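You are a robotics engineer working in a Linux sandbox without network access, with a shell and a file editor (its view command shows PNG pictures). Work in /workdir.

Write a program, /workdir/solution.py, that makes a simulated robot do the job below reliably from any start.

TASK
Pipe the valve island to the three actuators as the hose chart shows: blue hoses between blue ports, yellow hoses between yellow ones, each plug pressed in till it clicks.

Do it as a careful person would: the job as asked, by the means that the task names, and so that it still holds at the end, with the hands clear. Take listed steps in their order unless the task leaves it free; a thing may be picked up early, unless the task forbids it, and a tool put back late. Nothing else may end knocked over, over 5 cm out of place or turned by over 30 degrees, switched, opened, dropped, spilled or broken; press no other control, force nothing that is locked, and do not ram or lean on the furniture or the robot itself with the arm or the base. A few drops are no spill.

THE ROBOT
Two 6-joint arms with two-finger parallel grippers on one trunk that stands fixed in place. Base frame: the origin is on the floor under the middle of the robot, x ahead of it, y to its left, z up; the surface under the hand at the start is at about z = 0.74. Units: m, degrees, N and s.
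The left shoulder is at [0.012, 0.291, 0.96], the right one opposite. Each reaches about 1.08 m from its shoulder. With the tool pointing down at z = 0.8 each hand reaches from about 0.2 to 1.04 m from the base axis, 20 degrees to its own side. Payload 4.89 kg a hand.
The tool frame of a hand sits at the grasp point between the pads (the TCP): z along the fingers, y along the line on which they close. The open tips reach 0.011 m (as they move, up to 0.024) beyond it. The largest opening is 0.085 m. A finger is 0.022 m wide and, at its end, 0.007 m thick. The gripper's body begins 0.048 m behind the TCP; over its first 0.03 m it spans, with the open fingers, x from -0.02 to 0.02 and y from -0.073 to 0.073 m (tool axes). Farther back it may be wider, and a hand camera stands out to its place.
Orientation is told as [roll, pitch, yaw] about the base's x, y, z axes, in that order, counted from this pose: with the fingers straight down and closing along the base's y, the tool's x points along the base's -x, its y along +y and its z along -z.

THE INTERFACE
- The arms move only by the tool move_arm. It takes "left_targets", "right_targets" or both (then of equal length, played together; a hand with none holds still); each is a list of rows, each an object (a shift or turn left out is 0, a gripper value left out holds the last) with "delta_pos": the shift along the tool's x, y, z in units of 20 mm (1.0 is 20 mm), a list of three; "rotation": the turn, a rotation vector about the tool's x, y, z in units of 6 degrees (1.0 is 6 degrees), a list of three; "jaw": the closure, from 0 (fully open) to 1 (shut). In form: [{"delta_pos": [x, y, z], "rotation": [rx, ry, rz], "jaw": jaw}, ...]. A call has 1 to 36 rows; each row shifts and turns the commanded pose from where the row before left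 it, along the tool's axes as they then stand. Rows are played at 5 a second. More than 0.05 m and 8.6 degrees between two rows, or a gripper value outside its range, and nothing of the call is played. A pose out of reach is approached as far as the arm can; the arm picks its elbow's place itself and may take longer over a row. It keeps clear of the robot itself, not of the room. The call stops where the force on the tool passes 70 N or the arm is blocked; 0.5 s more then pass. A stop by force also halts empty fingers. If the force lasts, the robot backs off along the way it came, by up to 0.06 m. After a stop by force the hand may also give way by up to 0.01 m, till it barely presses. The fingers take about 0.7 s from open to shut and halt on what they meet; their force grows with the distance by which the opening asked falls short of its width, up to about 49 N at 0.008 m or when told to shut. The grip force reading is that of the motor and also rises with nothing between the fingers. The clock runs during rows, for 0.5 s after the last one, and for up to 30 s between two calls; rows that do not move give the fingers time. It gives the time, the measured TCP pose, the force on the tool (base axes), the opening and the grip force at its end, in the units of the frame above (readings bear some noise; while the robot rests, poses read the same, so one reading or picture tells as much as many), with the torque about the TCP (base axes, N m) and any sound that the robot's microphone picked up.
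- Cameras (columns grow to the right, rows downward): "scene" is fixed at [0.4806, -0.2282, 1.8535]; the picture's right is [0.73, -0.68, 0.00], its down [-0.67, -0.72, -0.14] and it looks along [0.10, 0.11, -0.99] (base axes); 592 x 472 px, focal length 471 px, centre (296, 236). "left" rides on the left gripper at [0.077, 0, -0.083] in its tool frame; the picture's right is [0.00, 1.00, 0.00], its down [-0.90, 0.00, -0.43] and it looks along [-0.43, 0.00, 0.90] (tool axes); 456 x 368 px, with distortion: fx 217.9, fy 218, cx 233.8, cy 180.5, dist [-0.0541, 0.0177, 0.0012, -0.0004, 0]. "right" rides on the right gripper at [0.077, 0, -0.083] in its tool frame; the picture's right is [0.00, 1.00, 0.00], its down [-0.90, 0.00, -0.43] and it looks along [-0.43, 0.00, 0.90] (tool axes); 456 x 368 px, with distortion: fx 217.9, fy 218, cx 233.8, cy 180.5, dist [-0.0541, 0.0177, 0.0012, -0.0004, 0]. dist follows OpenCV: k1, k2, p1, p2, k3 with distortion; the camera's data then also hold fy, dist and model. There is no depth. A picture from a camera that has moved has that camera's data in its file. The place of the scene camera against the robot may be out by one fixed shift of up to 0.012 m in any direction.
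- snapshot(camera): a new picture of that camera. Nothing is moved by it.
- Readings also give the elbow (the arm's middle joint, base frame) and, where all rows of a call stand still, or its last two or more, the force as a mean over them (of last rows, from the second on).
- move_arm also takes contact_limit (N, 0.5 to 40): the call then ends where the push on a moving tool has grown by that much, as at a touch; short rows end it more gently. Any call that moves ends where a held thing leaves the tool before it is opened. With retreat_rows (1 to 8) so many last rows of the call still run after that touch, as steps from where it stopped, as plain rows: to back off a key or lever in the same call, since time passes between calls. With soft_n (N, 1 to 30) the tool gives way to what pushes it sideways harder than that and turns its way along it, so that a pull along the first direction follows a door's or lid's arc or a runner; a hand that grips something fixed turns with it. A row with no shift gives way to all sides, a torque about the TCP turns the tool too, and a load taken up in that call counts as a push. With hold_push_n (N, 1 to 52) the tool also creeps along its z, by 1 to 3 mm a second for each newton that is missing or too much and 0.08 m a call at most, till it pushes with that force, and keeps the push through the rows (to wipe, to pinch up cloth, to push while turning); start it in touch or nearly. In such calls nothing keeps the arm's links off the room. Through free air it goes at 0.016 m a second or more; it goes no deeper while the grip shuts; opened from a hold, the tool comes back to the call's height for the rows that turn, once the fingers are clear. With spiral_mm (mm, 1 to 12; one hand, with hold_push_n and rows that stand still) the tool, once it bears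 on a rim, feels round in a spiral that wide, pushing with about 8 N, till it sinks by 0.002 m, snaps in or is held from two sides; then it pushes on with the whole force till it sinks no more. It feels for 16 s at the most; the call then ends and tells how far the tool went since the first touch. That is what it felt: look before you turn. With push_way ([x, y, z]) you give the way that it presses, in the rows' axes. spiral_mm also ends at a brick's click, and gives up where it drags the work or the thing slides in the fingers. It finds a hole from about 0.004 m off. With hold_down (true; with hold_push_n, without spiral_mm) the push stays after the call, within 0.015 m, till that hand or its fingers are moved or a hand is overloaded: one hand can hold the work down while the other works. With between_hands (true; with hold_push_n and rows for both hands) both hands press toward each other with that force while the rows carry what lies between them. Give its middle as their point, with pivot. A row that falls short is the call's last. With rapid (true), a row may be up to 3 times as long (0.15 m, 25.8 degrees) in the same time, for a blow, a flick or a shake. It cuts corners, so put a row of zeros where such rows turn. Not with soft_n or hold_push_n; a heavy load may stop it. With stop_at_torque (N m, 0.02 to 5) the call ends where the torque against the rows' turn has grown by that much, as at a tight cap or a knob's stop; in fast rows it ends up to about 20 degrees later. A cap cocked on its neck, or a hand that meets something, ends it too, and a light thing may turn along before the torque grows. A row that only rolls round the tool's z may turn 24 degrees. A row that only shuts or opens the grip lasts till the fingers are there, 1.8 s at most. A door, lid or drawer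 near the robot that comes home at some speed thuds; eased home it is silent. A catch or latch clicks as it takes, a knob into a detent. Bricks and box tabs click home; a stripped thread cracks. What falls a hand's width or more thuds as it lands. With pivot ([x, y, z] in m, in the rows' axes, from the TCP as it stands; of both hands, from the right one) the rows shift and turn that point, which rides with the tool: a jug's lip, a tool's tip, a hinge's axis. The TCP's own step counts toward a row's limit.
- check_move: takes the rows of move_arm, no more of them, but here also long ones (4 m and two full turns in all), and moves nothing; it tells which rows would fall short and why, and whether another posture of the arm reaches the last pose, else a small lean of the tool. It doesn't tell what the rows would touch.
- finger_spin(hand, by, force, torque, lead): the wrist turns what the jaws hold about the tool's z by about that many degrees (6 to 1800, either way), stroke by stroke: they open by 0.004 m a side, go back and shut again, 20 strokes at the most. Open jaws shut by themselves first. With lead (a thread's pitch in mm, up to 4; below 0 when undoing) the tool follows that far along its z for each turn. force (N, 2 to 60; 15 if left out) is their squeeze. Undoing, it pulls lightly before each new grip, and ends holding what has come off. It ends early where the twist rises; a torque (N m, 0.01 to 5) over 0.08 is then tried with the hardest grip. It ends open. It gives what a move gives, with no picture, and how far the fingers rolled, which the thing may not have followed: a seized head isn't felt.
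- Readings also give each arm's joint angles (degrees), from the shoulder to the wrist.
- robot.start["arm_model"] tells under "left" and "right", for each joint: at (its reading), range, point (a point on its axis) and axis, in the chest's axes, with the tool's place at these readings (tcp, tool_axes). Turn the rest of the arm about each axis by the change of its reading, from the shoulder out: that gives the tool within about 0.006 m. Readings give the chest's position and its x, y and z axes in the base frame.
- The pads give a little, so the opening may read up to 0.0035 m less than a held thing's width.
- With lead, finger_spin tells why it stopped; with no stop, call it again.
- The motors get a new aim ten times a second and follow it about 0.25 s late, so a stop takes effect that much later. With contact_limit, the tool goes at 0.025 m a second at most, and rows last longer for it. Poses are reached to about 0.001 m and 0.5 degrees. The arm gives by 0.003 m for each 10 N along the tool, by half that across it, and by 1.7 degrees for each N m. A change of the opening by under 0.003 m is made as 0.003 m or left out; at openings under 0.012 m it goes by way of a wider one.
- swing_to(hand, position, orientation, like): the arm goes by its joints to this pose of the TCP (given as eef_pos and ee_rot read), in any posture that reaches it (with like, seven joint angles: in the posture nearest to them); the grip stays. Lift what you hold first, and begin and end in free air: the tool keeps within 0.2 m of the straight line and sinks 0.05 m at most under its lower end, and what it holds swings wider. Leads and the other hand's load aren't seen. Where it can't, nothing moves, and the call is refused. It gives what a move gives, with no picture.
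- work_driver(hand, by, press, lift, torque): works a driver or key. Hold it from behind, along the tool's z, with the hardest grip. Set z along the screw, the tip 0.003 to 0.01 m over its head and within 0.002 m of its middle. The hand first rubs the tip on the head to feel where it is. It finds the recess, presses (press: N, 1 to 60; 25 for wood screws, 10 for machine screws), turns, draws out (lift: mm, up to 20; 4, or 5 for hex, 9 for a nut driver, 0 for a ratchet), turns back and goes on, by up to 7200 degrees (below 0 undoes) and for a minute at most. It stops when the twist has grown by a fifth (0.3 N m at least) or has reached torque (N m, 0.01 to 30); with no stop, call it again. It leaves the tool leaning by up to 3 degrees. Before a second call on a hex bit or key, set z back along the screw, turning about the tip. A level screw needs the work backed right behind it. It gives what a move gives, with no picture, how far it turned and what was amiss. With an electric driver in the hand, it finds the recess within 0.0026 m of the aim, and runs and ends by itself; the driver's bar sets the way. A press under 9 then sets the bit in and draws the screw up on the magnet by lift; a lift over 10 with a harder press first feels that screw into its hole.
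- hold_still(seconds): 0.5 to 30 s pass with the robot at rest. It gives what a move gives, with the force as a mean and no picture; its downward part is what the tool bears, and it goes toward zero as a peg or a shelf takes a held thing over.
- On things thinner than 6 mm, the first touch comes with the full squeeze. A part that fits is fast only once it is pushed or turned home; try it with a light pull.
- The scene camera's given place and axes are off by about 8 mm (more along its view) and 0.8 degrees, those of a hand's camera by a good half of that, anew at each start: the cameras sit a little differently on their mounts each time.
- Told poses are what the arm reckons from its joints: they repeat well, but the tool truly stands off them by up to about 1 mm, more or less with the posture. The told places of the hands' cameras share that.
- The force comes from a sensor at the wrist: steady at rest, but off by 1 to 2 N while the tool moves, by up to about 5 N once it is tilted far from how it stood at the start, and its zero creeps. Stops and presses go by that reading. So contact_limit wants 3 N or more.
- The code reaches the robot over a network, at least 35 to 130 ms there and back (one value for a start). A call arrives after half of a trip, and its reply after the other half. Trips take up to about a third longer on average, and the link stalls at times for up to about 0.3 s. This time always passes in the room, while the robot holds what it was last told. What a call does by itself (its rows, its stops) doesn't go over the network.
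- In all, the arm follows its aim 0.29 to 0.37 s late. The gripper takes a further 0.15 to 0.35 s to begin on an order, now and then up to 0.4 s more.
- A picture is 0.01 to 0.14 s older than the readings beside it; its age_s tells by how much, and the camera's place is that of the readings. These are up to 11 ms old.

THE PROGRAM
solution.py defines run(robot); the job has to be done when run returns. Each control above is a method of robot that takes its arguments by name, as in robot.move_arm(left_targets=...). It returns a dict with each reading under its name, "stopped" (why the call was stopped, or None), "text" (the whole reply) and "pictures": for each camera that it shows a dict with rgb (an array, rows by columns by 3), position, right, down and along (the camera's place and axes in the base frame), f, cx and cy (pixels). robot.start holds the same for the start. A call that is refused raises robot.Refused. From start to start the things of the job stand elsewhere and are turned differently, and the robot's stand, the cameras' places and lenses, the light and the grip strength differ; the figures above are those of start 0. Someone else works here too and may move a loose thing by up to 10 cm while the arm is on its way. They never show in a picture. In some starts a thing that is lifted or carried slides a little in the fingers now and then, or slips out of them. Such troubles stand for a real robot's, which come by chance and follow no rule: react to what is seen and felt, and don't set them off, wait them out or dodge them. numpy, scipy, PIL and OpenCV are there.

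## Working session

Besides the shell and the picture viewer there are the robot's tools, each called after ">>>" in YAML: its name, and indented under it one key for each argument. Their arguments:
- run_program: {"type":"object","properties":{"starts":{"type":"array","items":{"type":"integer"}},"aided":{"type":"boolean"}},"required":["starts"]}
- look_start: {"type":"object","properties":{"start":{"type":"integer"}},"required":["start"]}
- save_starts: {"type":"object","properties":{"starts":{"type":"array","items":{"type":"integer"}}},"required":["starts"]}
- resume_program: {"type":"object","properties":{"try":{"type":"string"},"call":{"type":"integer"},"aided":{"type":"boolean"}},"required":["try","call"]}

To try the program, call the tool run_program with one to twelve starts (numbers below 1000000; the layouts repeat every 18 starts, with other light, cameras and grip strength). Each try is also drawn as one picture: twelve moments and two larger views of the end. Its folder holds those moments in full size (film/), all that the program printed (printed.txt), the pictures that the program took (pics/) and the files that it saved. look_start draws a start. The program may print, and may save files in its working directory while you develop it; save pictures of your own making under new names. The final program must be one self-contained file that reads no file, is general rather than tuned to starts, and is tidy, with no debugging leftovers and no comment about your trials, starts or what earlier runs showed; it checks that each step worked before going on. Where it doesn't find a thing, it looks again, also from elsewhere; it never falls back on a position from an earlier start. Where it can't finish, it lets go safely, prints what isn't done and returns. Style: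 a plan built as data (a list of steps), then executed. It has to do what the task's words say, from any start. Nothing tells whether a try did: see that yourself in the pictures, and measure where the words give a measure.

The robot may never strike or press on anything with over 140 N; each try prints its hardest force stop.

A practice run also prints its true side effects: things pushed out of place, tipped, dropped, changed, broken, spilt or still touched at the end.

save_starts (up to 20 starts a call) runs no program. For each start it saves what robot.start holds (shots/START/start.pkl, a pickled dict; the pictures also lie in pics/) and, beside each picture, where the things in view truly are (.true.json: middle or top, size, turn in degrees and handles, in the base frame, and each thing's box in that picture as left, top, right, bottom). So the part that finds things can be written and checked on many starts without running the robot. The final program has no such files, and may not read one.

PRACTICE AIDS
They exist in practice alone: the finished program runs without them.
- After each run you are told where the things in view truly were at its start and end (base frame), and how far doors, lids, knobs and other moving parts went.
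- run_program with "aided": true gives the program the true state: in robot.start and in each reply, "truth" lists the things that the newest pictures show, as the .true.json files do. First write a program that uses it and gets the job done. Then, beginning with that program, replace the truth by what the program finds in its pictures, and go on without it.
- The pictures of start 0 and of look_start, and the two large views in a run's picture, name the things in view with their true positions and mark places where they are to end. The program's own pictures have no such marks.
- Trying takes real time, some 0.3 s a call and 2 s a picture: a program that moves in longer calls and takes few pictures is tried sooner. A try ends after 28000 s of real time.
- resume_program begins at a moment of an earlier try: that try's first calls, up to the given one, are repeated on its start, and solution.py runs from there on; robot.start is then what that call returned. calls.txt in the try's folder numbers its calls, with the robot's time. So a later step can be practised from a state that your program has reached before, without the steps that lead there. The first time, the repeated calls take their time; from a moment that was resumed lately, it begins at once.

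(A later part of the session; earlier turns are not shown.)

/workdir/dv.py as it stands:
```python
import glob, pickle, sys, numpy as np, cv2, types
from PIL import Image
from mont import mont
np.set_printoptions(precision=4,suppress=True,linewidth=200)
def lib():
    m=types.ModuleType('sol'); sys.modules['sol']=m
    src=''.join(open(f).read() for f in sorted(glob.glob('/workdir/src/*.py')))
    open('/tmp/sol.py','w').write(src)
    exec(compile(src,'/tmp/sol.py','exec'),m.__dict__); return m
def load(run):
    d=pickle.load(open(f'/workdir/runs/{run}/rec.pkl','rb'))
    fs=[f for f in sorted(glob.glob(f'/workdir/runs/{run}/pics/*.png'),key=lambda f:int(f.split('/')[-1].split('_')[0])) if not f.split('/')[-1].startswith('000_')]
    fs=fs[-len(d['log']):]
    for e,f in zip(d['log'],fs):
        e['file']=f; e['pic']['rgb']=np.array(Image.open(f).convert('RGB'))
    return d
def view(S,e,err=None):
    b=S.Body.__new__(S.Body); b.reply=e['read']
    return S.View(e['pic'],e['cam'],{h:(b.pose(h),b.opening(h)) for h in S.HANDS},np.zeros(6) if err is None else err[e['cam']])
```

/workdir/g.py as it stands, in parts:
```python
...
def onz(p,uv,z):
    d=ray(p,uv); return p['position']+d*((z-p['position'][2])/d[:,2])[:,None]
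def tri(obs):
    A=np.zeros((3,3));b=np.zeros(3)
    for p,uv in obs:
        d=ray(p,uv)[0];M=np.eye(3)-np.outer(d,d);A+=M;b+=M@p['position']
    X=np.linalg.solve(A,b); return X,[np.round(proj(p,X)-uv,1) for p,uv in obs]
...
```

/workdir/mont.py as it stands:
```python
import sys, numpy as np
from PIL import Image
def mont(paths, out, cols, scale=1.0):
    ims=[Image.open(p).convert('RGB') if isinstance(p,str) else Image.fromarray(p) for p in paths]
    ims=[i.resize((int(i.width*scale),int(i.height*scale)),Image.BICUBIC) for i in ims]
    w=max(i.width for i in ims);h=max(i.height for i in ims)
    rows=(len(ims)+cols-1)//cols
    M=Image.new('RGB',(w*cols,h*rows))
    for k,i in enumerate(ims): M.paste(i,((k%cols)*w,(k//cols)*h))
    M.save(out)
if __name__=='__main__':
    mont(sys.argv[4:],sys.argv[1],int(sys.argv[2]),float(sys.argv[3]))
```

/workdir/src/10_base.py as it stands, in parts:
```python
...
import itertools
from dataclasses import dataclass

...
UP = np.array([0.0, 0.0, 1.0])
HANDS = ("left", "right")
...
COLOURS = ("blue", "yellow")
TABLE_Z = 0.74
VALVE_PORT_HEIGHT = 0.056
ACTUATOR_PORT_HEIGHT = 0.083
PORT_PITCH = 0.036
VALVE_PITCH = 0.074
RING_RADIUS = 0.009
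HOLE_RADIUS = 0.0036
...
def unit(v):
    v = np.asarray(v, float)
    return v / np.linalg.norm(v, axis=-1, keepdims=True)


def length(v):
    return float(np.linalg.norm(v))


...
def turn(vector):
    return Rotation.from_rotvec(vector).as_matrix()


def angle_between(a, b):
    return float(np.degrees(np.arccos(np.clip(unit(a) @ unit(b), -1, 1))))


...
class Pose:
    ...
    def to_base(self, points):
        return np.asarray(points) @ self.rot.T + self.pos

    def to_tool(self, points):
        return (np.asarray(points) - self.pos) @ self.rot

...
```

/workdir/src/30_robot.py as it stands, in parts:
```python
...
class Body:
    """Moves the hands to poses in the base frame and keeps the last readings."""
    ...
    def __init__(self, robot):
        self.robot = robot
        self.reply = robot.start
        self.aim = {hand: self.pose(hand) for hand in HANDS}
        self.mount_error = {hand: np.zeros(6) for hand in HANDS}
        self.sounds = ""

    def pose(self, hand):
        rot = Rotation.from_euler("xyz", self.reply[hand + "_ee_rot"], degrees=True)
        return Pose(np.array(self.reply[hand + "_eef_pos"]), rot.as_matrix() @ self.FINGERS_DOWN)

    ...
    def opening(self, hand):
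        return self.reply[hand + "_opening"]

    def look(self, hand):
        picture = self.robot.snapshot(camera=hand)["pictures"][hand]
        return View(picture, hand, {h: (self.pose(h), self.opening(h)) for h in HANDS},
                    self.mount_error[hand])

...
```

View /workdir/v/a.png

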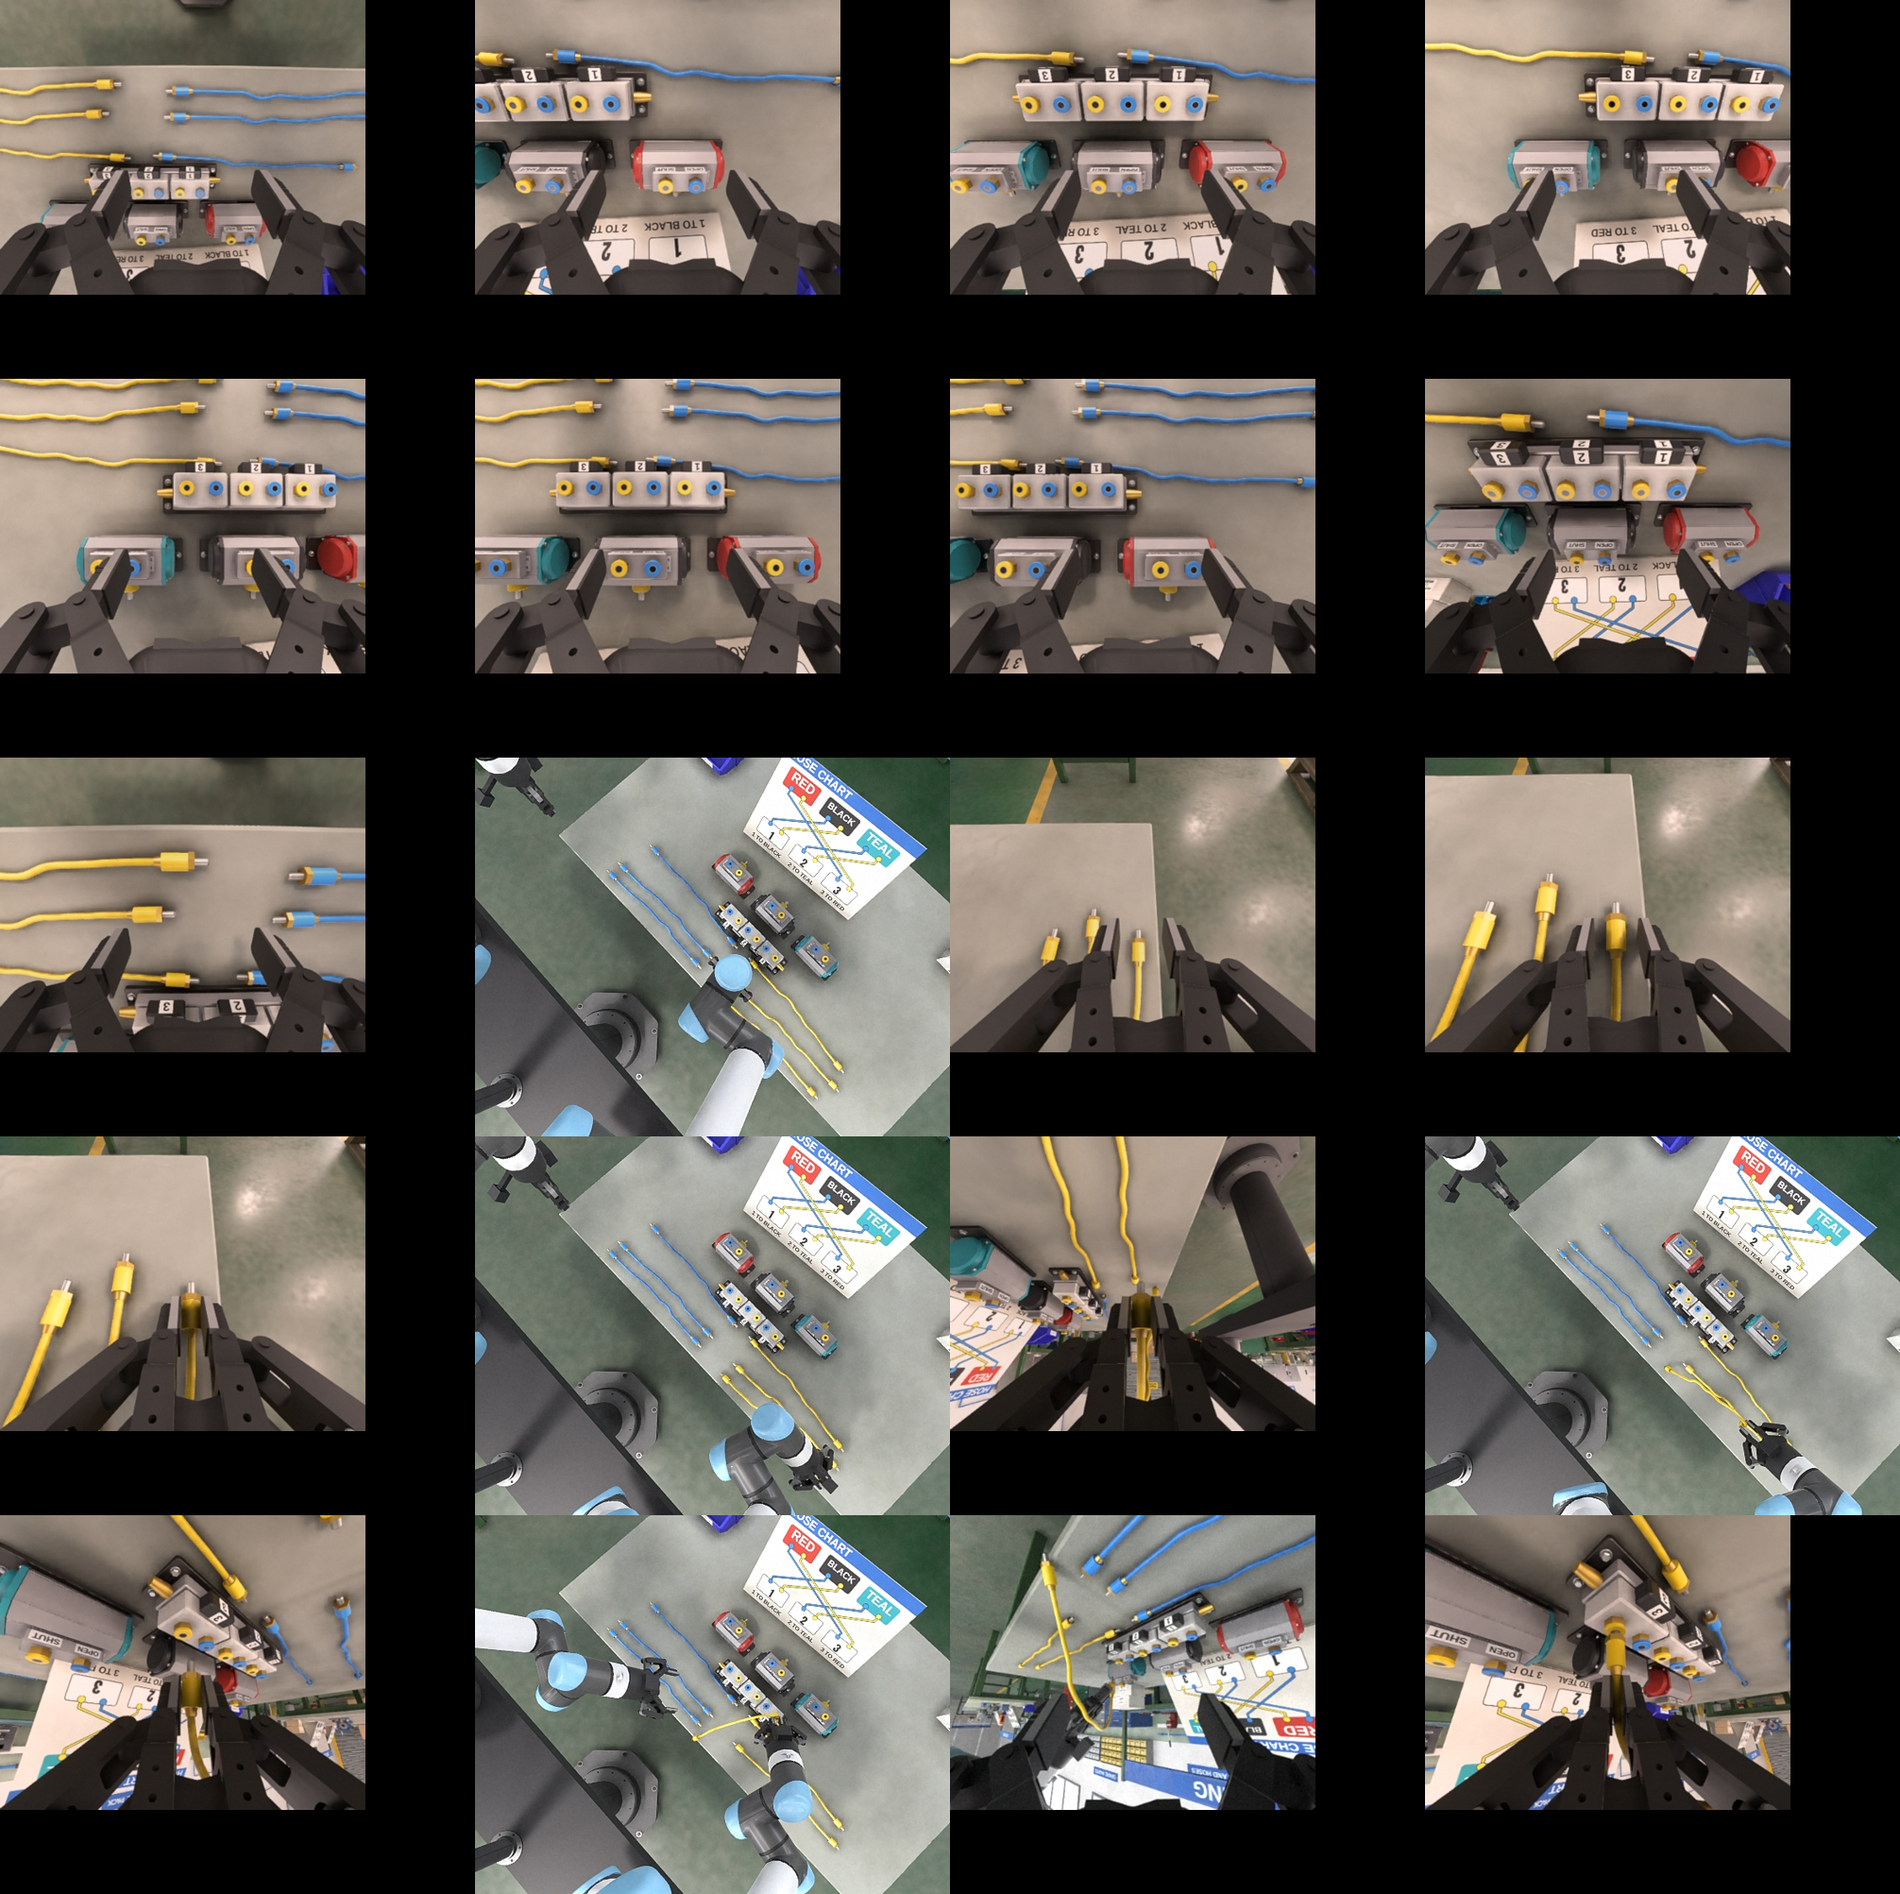

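```bash
cd /workdir && cat > src/20_view.py <<'EOF'


# ----------------------------------------------------------------- cameras

class Eye:
    """What is learnt about one hand camera: its mount's error and its colour cast."""

    def __init__(self):
        self.mount = np.zeros(6)
        self.gains = np.ones(3, np.float32)


class View:
    """One picture of a hand camera, with the hands as they stood."""

    def __init__(self, picture, hand, hands, eye):
        self.hand, self.hands, self.eye = hand, hands, eye
        axes = np.stack([picture[name] for name in ("right", "down", "along")], axis=1)
        self.told = Pose(np.array(picture["position"], float), axes)
        self.matrix = np.array([[picture["f"], 0, picture["cx"]],
                                [0, picture.get("fy", picture["f"]), picture["cy"]], [0, 0, 1.0]])
        self.dist = np.array(picture.get("dist", np.zeros(5)), float)
        self.raw = np.asarray(picture["rgb"])
        self.size = np.array(self.raw.shape[1::-1])

    @property
    def camera(self):
        return Pose(self.told.to_base(self.eye.mount[3:]), self.told.rot @ turn(self.eye.mount[:3]))

    @cached_property
    def rgb(self):
        return self.raw.astype(np.float32) * self.eye.gains

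    @cached_property
    def tint(self):
        """For each hose colour, how strongly each pixel shows it (about 1 at full strength)."""
        warm, green = chroma(self.rgb)
        maps = {"blue": -warm - 2.5 * np.maximum(np.abs(green) - 0.025, 0),
                "yellow": warm - 2.5 * np.maximum(np.abs(green - 0.28 * warm) - 0.025, 0)}
        return {colour: np.clip(m / 0.25, 0, 1.2) for colour, m in maps.items()}

    def project(self, points):
        local = self.camera.to_tool(points)
        depth = np.maximum(local[..., 2], 1e-3)
        x, y = np.clip(local[..., 0] / depth, -3, 3), np.clip(local[..., 1] / depth, -3, 3)
        k1, k2, p1, p2, k3 = self.dist
        r2 = x * x + y * y
        scale = 1 + r2 * (k1 + r2 * (k2 + r2 * k3))
        bent = np.stack([x * scale + 2 * p1 * x * y + p2 * (r2 + 2 * x * x),
                         y * scale + 2 * p2 * x * y + p1 * (r2 + 2 * y * y)], axis=-1)
        return bent * np.diag(self.matrix)[:2] + self.matrix[:2, 2]

    def rays(self, pixels):
        pixels = np.asarray(pixels, float)
        flat = cv2.undistortPoints(pixels.reshape(-1, 1, 2), self.matrix, self.dist).reshape(-1, 2)
        rays = unit(np.c_[flat, np.ones(len(flat))] @ self.camera.rot.T)
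        return rays.reshape(pixels.shape[:-1] + (3,))

    def on_level(self, pixels, z):
        origin, rays = self.camera.pos, self.rays(pixels)
        return origin + rays * ((z - origin[2]) / rays[..., 2:])

    def sample(self, image, points):
        """The image's values at a two-dimensional array of points."""
        pixels = self.project(points).astype(np.float32)
        return cv2.remap(image, pixels[..., 0], pixels[..., 1], cv2.INTER_LINEAR)

    def shows(self, points, margin=6):
        """Whether points lie in the picture and clear of the own gripper."""
        pixels = self.project(points)
        inside = np.all((pixels > margin) & (pixels < self.size - margin), axis=-1)
        finger = 1800 * self.hands[self.hand][1] / 2 + 12
        aside = np.maximum(np.abs(np.abs(pixels[..., 0] - self.matrix[0, 2]) - finger) - 22, 0)
        edge = self.matrix[1, 2] + 330 * self.hands[self.hand][1] + np.minimum(0.45 * aside, 70)
        return inside & (pixels[..., 1] < edge - margin)


def chroma(rgb):
    """Red against blue, and green against both, as shares of the brightness."""
    red, green, blue = np.moveaxis(rgb, -1, 0)
    total = red + green + blue + 25
    return (red - blue) / total, (green - (red + blue) / 2) / total


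def level_grid(centre, half_x, half_y, cell):
    """Points on the level plane round a centre; the first index runs along x."""
    xs, ys = (np.arange(-round(half / cell), round(half / cell) + 1) * cell for half in (half_x, half_y))
    x, y = np.meshgrid(xs, ys, indexing="ij")
    return np.stack([x, y, np.zeros_like(x)], axis=-1) + centre


def peaks(score, window, least):
    """Indices of the local maxima of a map, best first."""
    found = np.argwhere((score == ndimage.maximum_filter(score, window)) & (score > least))
    return sorted(map(tuple, found), key=lambda at: -score[at])


def balance_white(view):
    """Sets a camera's gains so that the bench top comes out neutral grey."""
    pixels = view.raw[40:200].reshape(-1, 3).astype(np.float32)
    grey = np.median(pixels, axis=0)
    for _ in range(3):
        ratios = np.log((pixels + 1) / grey)
        alike = (np.ptp(ratios, axis=1) < 0.12) & (np.abs(ratios.mean(axis=1)) < 0.3)
        grey = pixels[alike].mean(axis=0) if alike.any() else grey
    view.eye.gains = (150 / grey).astype(np.float32)
EOF
sed -i 's/^from dataclasses import dataclass/from dataclasses import dataclass\nfrom functools import cached_property/' src/10_base.py
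python3 - <<'EOF'
import re
s=open('/workdir/src/30_robot.py').read()
s=s.replace("self.mount_error = {hand: np.zeros(6) for hand in HANDS}","self.eyes = {hand: Eye() for hand in HANDS}")
s=s.replace("""        return View(picture, hand, {h: (self.pose(h), self.opening(h)) for h in HANDS},
                    self.mount_error[hand])""","""        return View(picture, hand, {h: (self.pose(h), self.opening(h)) for h in HANDS}, self.eyes[hand])""")
open('/workdir/src/30_robot.py','w').write(s)
s=open('/workdir/dv.py').read()
s=s[:s.index('def view(')]+'''def views(S,d):
    eyes={h:S.Eye() for h in S.HANDS}
    for h,(m,g) in d.get('eyes',{}).items(): eyes[h].mount=m.copy(); eyes[h].gains=g.copy()
    out=[]
    for e in d['log']:
        b=S.Body.__new__(S.Body); b.reply=e['read']
        v=S.View(e['pic'],e['cam'],{h:(b.pose(h),b.opening(h)) for h in S.HANDS},eyes[e['cam']]); v.e=e; out.append(v)
    return out
def u8(a): return np.clip(a,0,255).astype(np.uint8)
def tintimg(v): return u8(np.stack([v.tint['yellow'],v.tint['yellow'],v.tint['blue']],-1)*210)
def crop(img,c,half,scale):
    M=np.float32([[scale,0,half*scale-c[0]*scale],[0,scale,half*scale-c[1]*scale]])
    return cv2.warpAffine(img,M,(2*half*scale,2*half*scale),flags=cv2.INTER_CUBIC)
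'''
open('/workdir/dv.py','w').write(s)
EOF
cat > t1.py <<'EOF'
from dv import *
S=lib()
ims=[]
for s in [0,3,6,7]:
    V=views(S,load(f'010_start{s}'))
    S.balance_white(V[0]); print(V[0].eye.gains)
    ims.append(tintimg(V[0]))
    if s==0:
        v=V[0]; yy,xx=np.mgrid[:368,:456]; P=v.camera.pos+0.2*v.rays(np.stack([xx,yy],-1))
        im=u8(v.rgb); im[~v.shows(P)]//=2; ims.append(im)
    if s==7: ims.append(u8(V[0].rgb))
mont(ims,'v/a.png',3,1.0)
EOF
python3 t1.py
```

```text
[0.9265 1.0266 1.1258]
[1.0774 1.1154 1.2134]
[1.038  0.9763 0.9804]
[1.2476 1.1882 1.2009]
```

View /workdir/v/a.png

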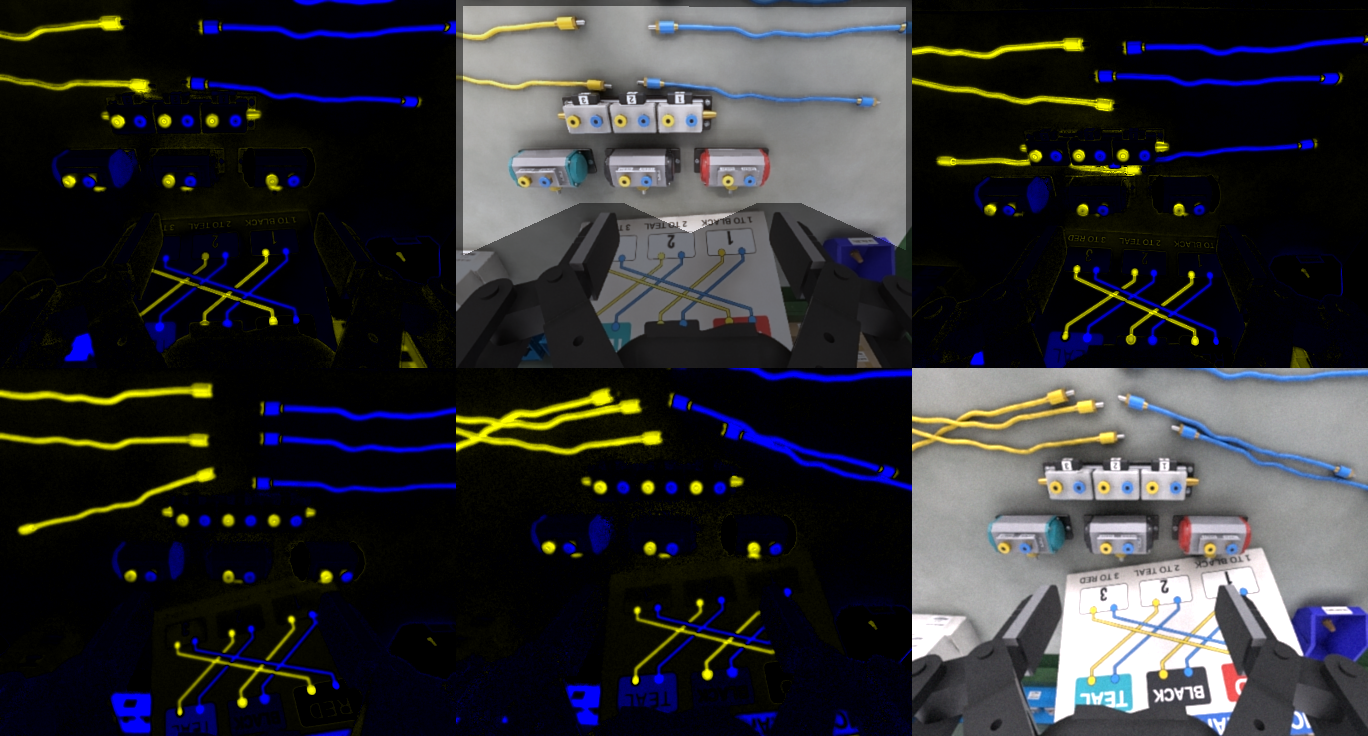

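```bash
cd /workdir && ls shots/0 shots/0/pics; python3 - <<'EOF'
import json,glob
for s in [0,1,6]:
    f=sorted(glob.glob(f'shots/{s}/pics/*scene*.true.json'))[0]
    d=json.load(open(f))
    L=d if isinstance(d,list) else d.get('things',d)
    for t in L:
        if 'hose' in str(t.get('name','')) and 'chart' not in str(t.get('name','')) : continue
        if 'plug' in str(t.get('name','')): continue
        print(s,json.dumps(t)[:400])
EOF
cat > t1.py <<'EOF'
from dv import *
S=lib()
V=views(S,load('010_start1'))
ims=[cv2.resize(u8(V[1].rgb)[90:270,140:380],None,fx=4,fy=4,interpolation=cv2.INTER_CUBIC)]
mont(ims,'v/a.png',1,1.0)
EOF
python3 t1.py
```

```text
shots/0:
pics
start.pkl

shots/0/pics:
000_left.json
000_left.png
000_left.true.json
000_right.json
000_right.png
000_right.true.json
000_scene.json
000_scene.png
000_scene.true.json
```

View /workdir/v/a.png

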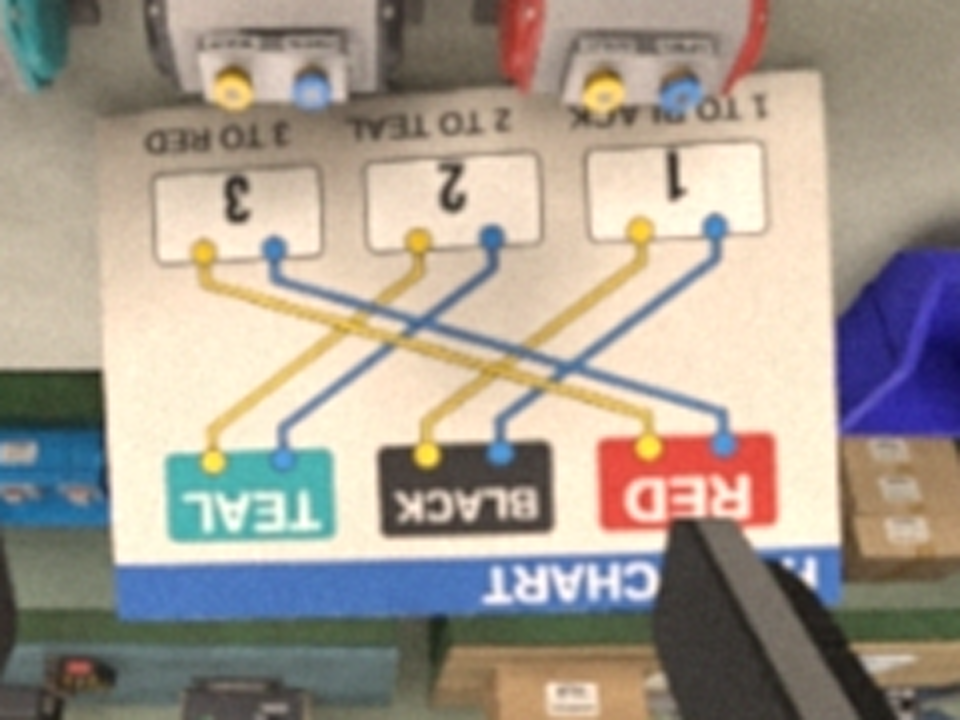

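```bash
cd /workdir && cat > src/22_ports.py <<'EOF'


# ------------------------------------------------------- ports and the chart

def spots(flat, radius, least):
    """Places and strengths of round spots of about this radius in a map."""
    score = ndimage.gaussian_filter(flat, 0.5 * radius) - ndimage.gaussian_filter(flat, 1.2 * radius)
    return [(at, float(score[at])) for at in peaks(score, int(2 * radius) | 1, least)]


def even_rows(points, shortest, longest, slack):
    """Index triples of points that stand evenly spaced in a line."""
    for i, k in itertools.combinations(range(len(points)), 2):
        if shortest < length(points[i] - points[k]) / 2 < longest:
            misses = np.linalg.norm(points - (points[i] + points[k]) / 2, axis=1)
            if misses.min() < slack:
                yield i, int(misses.argmin()), k


def ring_pairs(view, z):
    """Blue and yellow rings that stand side by side on a level, with each pair's strength."""
    cell = 0.002
    middle = view.on_level([view.matrix[0, 2], 120], z)
    grid = level_grid(middle, 0.3, 0.45, cell)
    seen = view.shows(grid)
    blue, yellow = (spots(view.sample(view.tint[c], grid) * seen, RING_RADIUS / cell, 0.15) for c in COLOURS)
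    return [(np.array([grid[b], grid[y]]), b_score + y_score) for b, b_score in blue for y, y_score in yellow
            if abs(length(grid[b] - grid[y]) - PORT_PITCH) < 0.005]


def pair_rows(pairs, shortest, longest, slack):
    """Rows of three ring pairs, listed from the robot's left, with each row's strength."""
    middles = np.array([rings.mean(axis=0) for rings, _ in pairs])
    for row in even_rows(middles, shortest, longest, slack):
        rings = np.array([pairs[i][0] for i in sorted(row, key=lambda i: -middles[i, 1])])
        way = unit(rings[0, 0] - rings[2, 0])
        slants = unit(rings[:, 0] - rings[:, 1]) @ way
        if np.abs(slants).min() > 0.95:
            yield rings, sum(pairs[i][1] for i in row)


def find_ports(view):
    """The twelve ports as an array [valves or actuators, unit from the left, colour, xyz], or None."""
    valves = pair_rows(ring_pairs(view, TABLE_Z + VALVE_PORT_HEIGHT), 0.9 * VALVE_PITCH, 1.1 * VALVE_PITCH, 0.005)
    actuators = list(pair_rows(ring_pairs(view, TABLE_Z + ACTUATOR_PORT_HEIGHT), 0.13, 0.22, 0.02))
    best, ports = 0.0, None
    for (front, front_score), (back, back_score) in itertools.product(valves, actuators):
        apart = length((back - front).mean(axis=(0, 1))[:2])
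        parallel = angle_between(front[0, 0] - front[2, 0], back[0, 0] - back[2, 0]) < 12
        if parallel and 0.06 < apart < 0.14 and front_score + back_score > best:
            best, ports = front_score + back_score, np.array([front, back])
    return ports


def find_hole(view, port, colour, reach):
    """Where a port's hole lies on its level by this picture, and how well the ring matched."""
    cell = 0.00025
    radii = np.linalg.norm(level_grid(np.zeros(3), RING_RADIUS, RING_RADIUS, cell), axis=-1)
    ring = np.clip((radii - HOLE_RADIUS) / 0.0012 + 0.5, 0, 1).astype(np.float32)
    face = (radii < RING_RADIUS - 0.0015).astype(np.float32)
    grid = level_grid(port, RING_RADIUS + reach, RING_RADIUS + reach, cell)
    warmth = view.rgb[..., 0] - view.rgb[..., 2]
    flat = view.sample(warmth if colour == "yellow" else -warmth, grid)
    pattern = (ring - (ring * face).sum() / face.sum()) * face
    local = [cv2.matchTemplate(image, face / face.sum(), cv2.TM_CCORR) for image in (flat, flat * flat)]
    spread = np.sqrt(np.maximum(local[1] - local[0] ** 2, 0) + 25)
    match = cv2.matchTemplate(flat, pattern, cv2.TM_CCORR) / (spread * length(pattern) * np.sqrt(face.sum()))
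    match *= np.clip(local[0] / 40, 0, 1)
    at = np.unravel_index(match.argmax(), match.shape)
    shift = (np.array(at) - (np.array(match.shape) - 1) / 2) * cell
    return port + np.append(shift, 0), float(match[at]) * (np.abs(shift).max() < reach - cell)


def calibrate(views, ports):
    """Fits the ports and both cameras' mounts to the holes seen; gives the ports and the miss in pixels."""
    eyes = list({view.hand: view.eye for view in views}.values())
    rough = ports.reshape(12, 3)
    places, miss = rough.copy(), np.inf
    for reach in (0.009, 0.004, 0.003):
        sightings = []
        for view in views:
            steep = unit(view.camera.pos - places)[:, 2] > 0.6
            holes = [(i, *find_hole(view, places[i], COLOURS[i % 2], reach))
                     for i in np.flatnonzero(steep & view.shows(places, 14))]
            holes = [(i, view.project(hole)) for i, hole, match in holes if match > 0.6]
            if holes:
                sightings.append((view, [i for i, _ in holes], np.array([pixel for _, pixel in holes])))

        def misses(x):
            for k, eye in enumerate(eyes):
                eye.mount = x[26 + 6 * k:32 + 6 * k].copy()
            places[:, :2], places[:, 2] = x[:24].reshape(12, 2), np.repeat(x[24:26], 6)
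            parts = [(view.project(places[which]) - pixels).ravel() for view, which, pixels in sightings]
            mounts = x[26:].reshape(-1, 6) / np.repeat([0.02, 0.006], 3)
            return np.concatenate(parts + [0.3 * mounts.ravel(), 30 * (places - rough).ravel()])

        start = np.concatenate([places[:, :2].ravel(), places[::6, 2]] + [eye.mount for eye in eyes])
        fit = least_squares(misses, start, loss="soft_l1", f_scale=0.4, x_scale=0.001)
        count = sum(2 * len(which) for _, which, _ in sightings)
        miss = float(np.median(np.abs(misses(fit.x)[:count]))) if count >= 100 else np.inf
    return places.reshape(ports.shape), miss


def cap_colours(view, ports):
    """The colour of each actuator's end caps."""
    colours = []
    for pair in ports[1]:
        along = unit(pair[0] - pair[1])
        steps = np.concatenate([np.arange(-0.058, -0.040, 0.002), np.arange(0.040, 0.058, 0.002)])
        depths = np.arange(-0.016, 0.017, 0.002)
        points = (pair.mean(axis=0) - 0.035 * UP + steps[:, None, None] * along
                  + depths[None, :, None] * np.cross(along, UP))
        colours.append(boldest(view.sample(view.rgb, points)))
    return np.array(colours)


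def boldest(patch):
    """The chroma of a patch's most colourful third."""
    shades = np.stack(chroma(patch.reshape(-1, 3)), axis=1)
    order = np.argsort(np.linalg.norm(shades, axis=1))
    return np.median(shades[order[-len(order) // 3:]], axis=0)


def read_chart(view, caps):
    """For each valve from the left, the actuator that the chart leads it to; or None."""
    def along_line(image, start, end):
        track = (start + np.linspace(0, 1, 24)[:, None] * (end - start)).astype(np.float32)
        return cv2.remap(image, track[None, :, 0], track[None, :, 1], cv2.INTER_LINEAR)[0]

    def drawn(low, high):
        """How much of a line with a knee at each end there is between two dots."""
        rise = (labels - boxes).mean(axis=0)
        return max(np.mean(along_line(lines, low + knee * rise, high - knee * rise) > 0.25)
                   for knee in (0.1, 0.13, 0.16, 0.2))

    yellow = view.tint["yellow"]
    lines = cv2.dilate(np.maximum(yellow, 0), np.ones((2, 2)))
    dots = np.array([at[::-1] for at, _ in spots(yellow * view.rgb[..., 1] / 150, 3.0, 0.2)[:60]], float)
    rows = [dots[sorted(row, key=lambda i: -dots[i, 0])] for row in even_rows(dots, 35, 85, 3.5)] if len(dots) else []
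    best, reading = 0.8, None
    for boxes, labels in itertools.permutations(rows, 2):
        rise, pitch = (labels - boxes).mean(axis=0), length(boxes[0] - boxes[1])
        if not (0.6 < rise[1] / pitch < 1.4 and np.abs(labels - boxes - rise).max() < 0.25 * pitch
                and abs(rise[0]) < 0.6 * pitch):
            continue
        table = np.array([[drawn(low, high) for high in labels] for low in boxes])
        links = max(itertools.permutations(range(3)), key=lambda order: table[range(3), order].sum())
        if table[range(3), links].mean() > best:
            best = table[range(3), links].mean()
            step = (labels[0] - labels[2]) / 2
            shades = [boldest(np.array([along_line(view.rgb, dot + k * rise - 0.1 * step, dot + k * rise + 0.45 * step)
                                        for k in (0.12, 0.2, 0.28)])) for dot in labels]
            units = min(itertools.permutations(range(3)), key=lambda order: length(caps[list(order)] - shades))
            reading = [units[label] for label in links]
    return reading
EOF
cat > t1.py <<'EOF'
from dv import *
import time
S=lib()
for s in range(9):
    V=views(S,load(f'010_start{s}'))
    S.balance_white(V[0]); t=time.time()
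    P=S.find_ports(V[0]); t1=time.time()-t
    caps=S.cap_colours(V[0],P); t=time.time()
    r=S.read_chart(V[1],caps)
    print(s,P[0].mean((0,1)),(P[1]-P[0]).mean((0,1)),P[1].mean(1)[:,1]-P[0].mean((0,1))[1],caps.round(2).tolist(),r,round(t1,2),round(time.time()-t,2))
    print('   ',[round(S.find_hole(V[0],p,S.COLOURS[i%2],0.006)[1],2) for i,p in enumerate(P.reshape(12,3))])
EOF
python3 t1.py
```

```text
0 [ 0.6836 -0.1496  0.796 ] [ 0.0895 -0.0003  0.027 ] [ 0.1664  0.0004 -0.1676] [[0.30000001192092896, -0.15000000596046448], [-0.019999999552965164, -0.019999999552965164], [-0.25999999046325684, 0.07999999821186066]] [1, 2, 0] 0.09 0.02
    [np.float64(0.92), np.float64(0.89), np.float64(0.92), np.float64(0.89), np.float64(0.91), np.float64(0.83), np.float64(0.86), np.float64(0.82), np.float64(0.84), np.float64(0.74), np.float64(0.78), np.float64(0.0)]Traceback (most recent call last):
  File "/workdir/t1.py", line 8, in <module>
    caps=S.cap_colours(V[0],P); t=time.time()
  File "/tmp/sol.py", line 309, in cap_colours
    for pair in ports[1]:
                ~~~~~^^^
TypeError: 'NoneType' object is not subscriptable
```

```bash
cd /workdir && cat > t1.py <<'EOF'
from dv import *
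import time
S=lib()
for s in range(9):
    V=views(S,load(f'010_start{s}'))
    S.balance_white(V[0]); t=time.time()
    P=S.find_ports(V[0]); t1=time.time()-t
    if P is None:
        print(s,'none')
        for z in (.796,.823): print([(r.mean(0)[:2].round(3).tolist(),round(sc,2)) for r,sc in S.ring_pairs(V[0],z)])
        continue
    caps=S.cap_colours(V[0],P); t=time.time()
    r=S.read_chart(V[1],caps)
    print(s,P[0].mean((0,1)),(P[1]-P[0]).mean((0,1)),P[1].mean(1)[:,1]-P[0].mean((0,1))[1],caps.round(2).ravel(),r,round(t1,2),round(time.time()-t,2))
    print('   ',np.round([S.find_hole(V[0],p,S.COLOURS[i%2],0.006)[1] for i,p in enumerate(P.reshape(12,3))],2))
EOF
python3 t1.py
```

```text
0 [ 0.6836 -0.1496  0.796 ] [ 0.0895 -0.0003  0.027 ] [ 0.1664  0.0004 -0.1676] [ 0.3  -0.15 -0.02 -0.02 -0.26  0.08] [1, 2, 0] 0.09 0.02
    [0.92 0.89 0.92 0.89 0.91 0.83 0.86 0.82 0.84 0.74 0.78 0.  ]
1 none
[([0.697, -0.049], 0.87), ([0.592, -0.079], 0.8), ([0.798, 0.078], 0.75), ([0.681, -0.179], 0.8), ([0.681, -0.143], 0.76), ([0.786, -0.292], 0.86), ([0.681, -0.032], 0.7), ([0.681, -0.106], 0.72), ([0.681, -0.069], 0.69), ([0.786, -0.109], 0.6), ([0.69, 0.01], 0.76)]
[([0.592, -0.079], 0.77), ([0.78, 0.066], 0.76), ([0.77, 0.062], 0.75), ([0.673, -0.17], 0.81), ([0.673, -0.136], 0.75), ([0.673, -0.034], 0.68), ([0.673, -0.102], 0.7), ([0.673, -0.068], 0.67), ([0.77, -0.105], 0.6), ([0.681, 0.004], 0.74)]
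2 [ 0.686  -0.1003  0.796 ] [ 0.0892 -0.0006  0.027 ] [ 0.164  0.    -0.166] [ 0.32 -0.15 -0.02 -0.01 -0.25  0.08] [1, 2, 0] 0.08 0.01
    [0.9  0.88 0.9  0.88 0.88 0.84 0.78 0.78 0.84 0.77 0.74 0.58]
3 none
[([0.642, -0.12], 1.09), ([0.74, -0.118], 1.04), ([0.74, -0.154], 1.02), ([0.753, -0.146], 0.82), ([0.741, -0.081], 1.01), ([0.755, -0.073], 0.99), ([0.741, -0.191], 0.98), ([0.741, -0.227], 0.98), ([0.853, -0.344], 0.94), ([0.847, 0.019], 0.87), ([0.765, -0.099], 0.85), ([0.764, -0.135], 0.66), ([0.733, -0.02], 0.77)]
[([0.639, -0.115], 1.09), ([0.729, -0.114], 1.03), ([0.729, -0.147], 1.02), ([0.742, -0.072], 1.01), ([0.729, -0.08], 1.0), ([0.73, -0.181], 0.98), ([0.833, -0.321], 0.95), ([0.828, 0.012], 0.82), ([0.751, -0.096], 0.82), ([0.75, -0.129], 0.6)]
4 [ 0.6926 -0.0497  0.796 ] [ 0.0902 -0.001   0.027 ] [ 0.1664 -0.0016 -0.1676] [ 0.34 -0.16 -0.02 -0.01 -0.25  0.07] [1, 2, 0] 0.09 0.03
    [0.9  0.89 0.92 0.9  0.9  0.87 0.78 0.79 0.88 0.   0.76 0.69]
5 none
[([0.787, -0.033], 1.07), ([0.787, -0.212], 1.04), ([0.684, -0.199], 1.09), ([0.684, -0.164], 1.08), ([0.684, -0.235], 1.09), ([0.684, -0.271], 1.07), ([0.684, -0.129], 1.07), ([0.679, -0.096], 0.95), ([0.788, -0.389], 1.03), ([0.654, -0.079], 0.76), ([0.797, -0.335], 0.41)]
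[([0.772, -0.035], 1.09), ([0.772, -0.199], 1.07), ([0.677, -0.188], 1.09), ([0.677, -0.155], 1.07), ([0.677, -0.122], 1.07), ([0.677, -0.221], 1.08), ([0.677, -0.254], 1.07), ([0.65, -0.077], 0.73), ([0.78, -0.312], 0.4)]
6 none
[([0.736, 0.024], 1.06), ([0.736, -0.014], 1.05), ([0.736, -0.051], 1.04), ([0.736, -0.088], 1.01), ([0.736, -0.125], 1.0), ([0.846, -0.05], 0.76)]
[([0.725, 0.018], 1.06), ([0.725, -0.017], 1.05), ([0.725, -0.051], 1.04), ([0.725, -0.085], 1.01), ([0.724, -0.119], 1.0), ([0.827, -0.051], 0.76)]
7 [ 0.6834 -0.105   0.796 ] [ 0.0901 -0.      0.027 ] [ 0.167 -0.    -0.167] [ 0.3  -0.15 -0.02 -0.02 -0.27  0.08] [1, 2, 0] 0.09 0.02
    [0.9  0.91 0.91 0.89 0.87 0.86 0.74 0.82 0.78 0.82 0.65 0.68]
8 [ 0.6831 -0.0046  0.796 ] [ 0.0902 -0.001   0.027 ] [ 0.166 -0.001 -0.168] [ 0.35 -0.17 -0.02 -0.01 -0.23  0.07] [1, 2, 0] 0.09 0.02
    [0.86 0.87 0.91 0.9  0.91 0.9  0.63 0.68 0.83 0.   0.74 0.77]
```

```bash
cd /workdir && python3 - <<'EOF'
s=open('src/22_ports.py').read()
s=s.replace("if abs(length(grid[b] - grid[y]) - PORT_PITCH) < 0.005]","if abs(length(grid[b] - grid[y]) - PORT_PITCH) < 0.008]")
s=s.replace("""        slants = unit(rings[:, 0] - rings[:, 1]) @ way
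        if np.abs(slants).min() > 0.95:
            yield rings, sum(pairs[i][1] for i in row)""","""        slants = unit(rings[:, 0] - rings[:, 1]) @ way
        if abs(slants.sum()) > 2.85:
            steps = np.array([0.5, -0.5])[:, None] * np.sign(slants[0]) * PORT_PITCH * way
            yield rings.mean(axis=1, keepdims=True) + steps, sum(pairs[i][1] for i in row) + abs(slants.sum())""")
s=s.replace("""        parallel = angle_between(front[0, 0] - front[2, 0], back[0, 0] - back[2, 0]) < 12""","""        parallel = angle_between(front[0, 0] - front[0, 1], back[0, 0] - back[0, 1]) < 12""")
open('src/22_ports.py','w').write(s)
EOF
python3 t1.py
```

```text
0 [ 0.6836 -0.1496  0.796 ] [ 0.0895 -0.0003  0.027 ] [ 0.1664  0.0004 -0.1676] [ 0.3  -0.15 -0.02 -0.02 -0.26  0.08] [1, 2, 0] 0.08 0.02
    [0.92 0.89 0.92 0.89 0.91 0.83 0.86 0.82 0.84 0.74 0.78 0.56]
1 [ 0.6805 -0.1062  0.796 ] [0.0895 0.0003 0.027 ] [ 0.1677  0.0007 -0.1673] [ 0.29 -0.14 -0.02 -0.01 -0.24  0.08] [1, 2, 0] 0.07 0.01
    [0.9  0.76 0.89 0.76 0.88 0.72 0.   0.   0.77 0.54 0.7  0.27]
2 [ 0.686  -0.1003  0.796 ] [ 0.0892 -0.0006  0.027 ] [ 0.164  0.    -0.166] [ 0.32 -0.16 -0.02 -0.01 -0.25  0.08] [1, 2, 0] 0.07 0.01
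    [0.9  0.88 0.9  0.88 0.88 0.84 0.78 0.78 0.84 0.77 0.74 0.58]
3 none
[([0.642, -0.12], 1.09), ([0.74, -0.118], 1.04), ([0.74, -0.154], 1.02), ([0.754, -0.134], 0.85), ([0.753, -0.146], 0.82), ([0.741, -0.081], 1.01), ([0.755, -0.073], 0.99), ([0.734, -0.05], 0.93), ([0.741, -0.191], 0.98), ([0.741, -0.227], 0.98), ([0.853, -0.344], 0.94), ([0.847, 0.019], 0.87), ([0.765, -0.099], 0.85), ([0.764, -0.135], 0.66), ([0.733, -0.02], 0.77), ([0.84, -0.297], 0.37)]
[([0.639, -0.115], 1.09), ([0.729, -0.114], 1.03), ([0.729, -0.147], 1.02), ([0.741, -0.139], 0.81), ([0.742, -0.072], 1.01), ([0.729, -0.08], 1.0), ([0.73, -0.214], 0.98), ([0.73, -0.181], 0.98), ([0.833, -0.321], 0.95), ([0.828, 0.012], 0.82), ([0.751, -0.096], 0.82), ([0.75, -0.129], 0.6), ([0.819, -0.277], 0.37)]
4 [ 0.6926 -0.0497  0.796 ] [ 0.0902 -0.001   0.027 ] [ 0.1664 -0.0016 -0.1676] [ 0.34 -0.16 -0.02 -0.01 -0.25  0.07] [1, 2, 0] 0.07 0.03
    [0.9  0.89 0.92 0.9  0.9  0.87 0.78 0.79 0.88 0.81 0.76 0.69]
5 [ 0.6844 -0.1994  0.796 ] [0.0881 0.0008 0.027 ] [ 0.1648  0.0008 -0.1632] [ 0.31 -0.16 -0.02 -0.01 -0.27  0.09] [1, 2, 0] 0.07 0.01
    [0.91 0.88 0.87 0.8  0.81 0.78 0.81 0.76 0.75 0.71 0.6  0.47]
6 none
[([0.736, 0.024], 1.06), ([0.736, -0.014], 1.05), ([0.736, -0.051], 1.04), ([0.736, -0.088], 1.01), ([0.736, -0.125], 1.0), ([0.846, -0.05], 0.76)]
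[([0.725, 0.018], 1.06), ([0.725, -0.017], 1.05), ([0.725, -0.051], 1.04), ([0.725, -0.085], 1.01), ([0.724, -0.119], 1.0), ([0.827, -0.051], 0.76), ([0.692, 0.052], 0.7)]
7 [ 0.6834 -0.105   0.796 ] [ 0.0901 -0.      0.027 ] [ 0.167 -0.    -0.167] [ 0.31 -0.16 -0.02 -0.02 -0.27  0.08] [1, 2, 0] 0.07 0.02
    [0.9  0.91 0.91 0.89 0.87 0.86 0.74 0.82 0.78 0.82 0.65 0.68]
8 [ 0.6831 -0.0046  0.796 ] [ 0.0902 -0.001   0.027 ] [ 0.166 -0.001 -0.168] [ 0.35 -0.17 -0.02 -0.02 -0.23  0.07] [1, 2, 0] 0.08 0.02
    [0.86 0.87 0.91 0.9  0.91 0.9  0.63 0.68 0.83 0.82 0.74 0.77]
```

```bash
cd /workdir && cat > t2.py <<'EOF'
from dv import *
import g
S=lib()
V=views(S,load('010_start1'))
S.balance_white(V[0])
out=[]
for v in V[:2]:
    d=np.array([at[::-1] for at,_ in S.spots(v.tint['yellow']*v.rgb[...,1]/150,3.0,0.2)[:40]],float)
    print(d.astype(int).tolist())
p0,p1=V[0].e['pic'],V[1].e['pic']
for a,b in [((182,237),(191,153)),((177,310),(193,205)),((253,306),(247,203)),((248,232),(245,150))]:
    print(g.tri([(p0,a),(p1,b)]))
for px in [(165,119),(345,108)]: print(g.onz(p1,px,0.74))
EOF
python3 t2.py
```

```text
[[253, 308], [276, 274], [228, 260], [129, 113], [137, 78], [161, 72], [130, 82], [247, 235], [180, 69], [174, 70], [144, 75], [286, 264], [279, 113], [96, 0], [119, 84], [100, 83], [94, 177], [177, 310], [114, 38], [252, 294], [300, 188], [119, 187], [175, 38], [262, 285], [238, 250], [248, 267], [178, 298], [210, 188], [212, 256], [297, 254], [94, 41], [215, 68], [296, 178], [0, 89], [285, 278], [147, 117], [263, 271], [205, 70], [296, 281], [210, 272]]
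[[300, 147], [302, 201], [244, 150], [246, 203], [190, 153], [193, 204], [0, 10], [40, 10], [45, 9], [84, 6], [57, 6], [15, 10], [127, 42], [75, 7], [97, 6], [106, 7], [125, 0], [29, 11], [116, 6], [291, 110], [192, 50], [106, 110], [240, 50], [197, 109], [145, 51], [444, 258], [228, 171], [279, 42], [283, 42], [96, 185], [265, 182], [432, 268], [290, 190]]
(array([ 0.9119, -0.1622,  0.8096]), [array([ 0.7, -0.2]), array([-0.6,  0.2])])
(array([ 0.9945, -0.1615,  0.9097]), [array([ 0.8, -0.4]), array([-0.5,  0.3])])
(array([ 0.9828, -0.0253,  0.9088]), [array([-0.,  0.]), array([-0., -0.])])
(array([ 0.894 , -0.0322,  0.8138]), [array([0.1, 0. ]), array([-0.1, -0. ])])
[[ 0.8681 -0.2232  0.74  ]]
[[0.8313 0.1967 0.74  ]]
```

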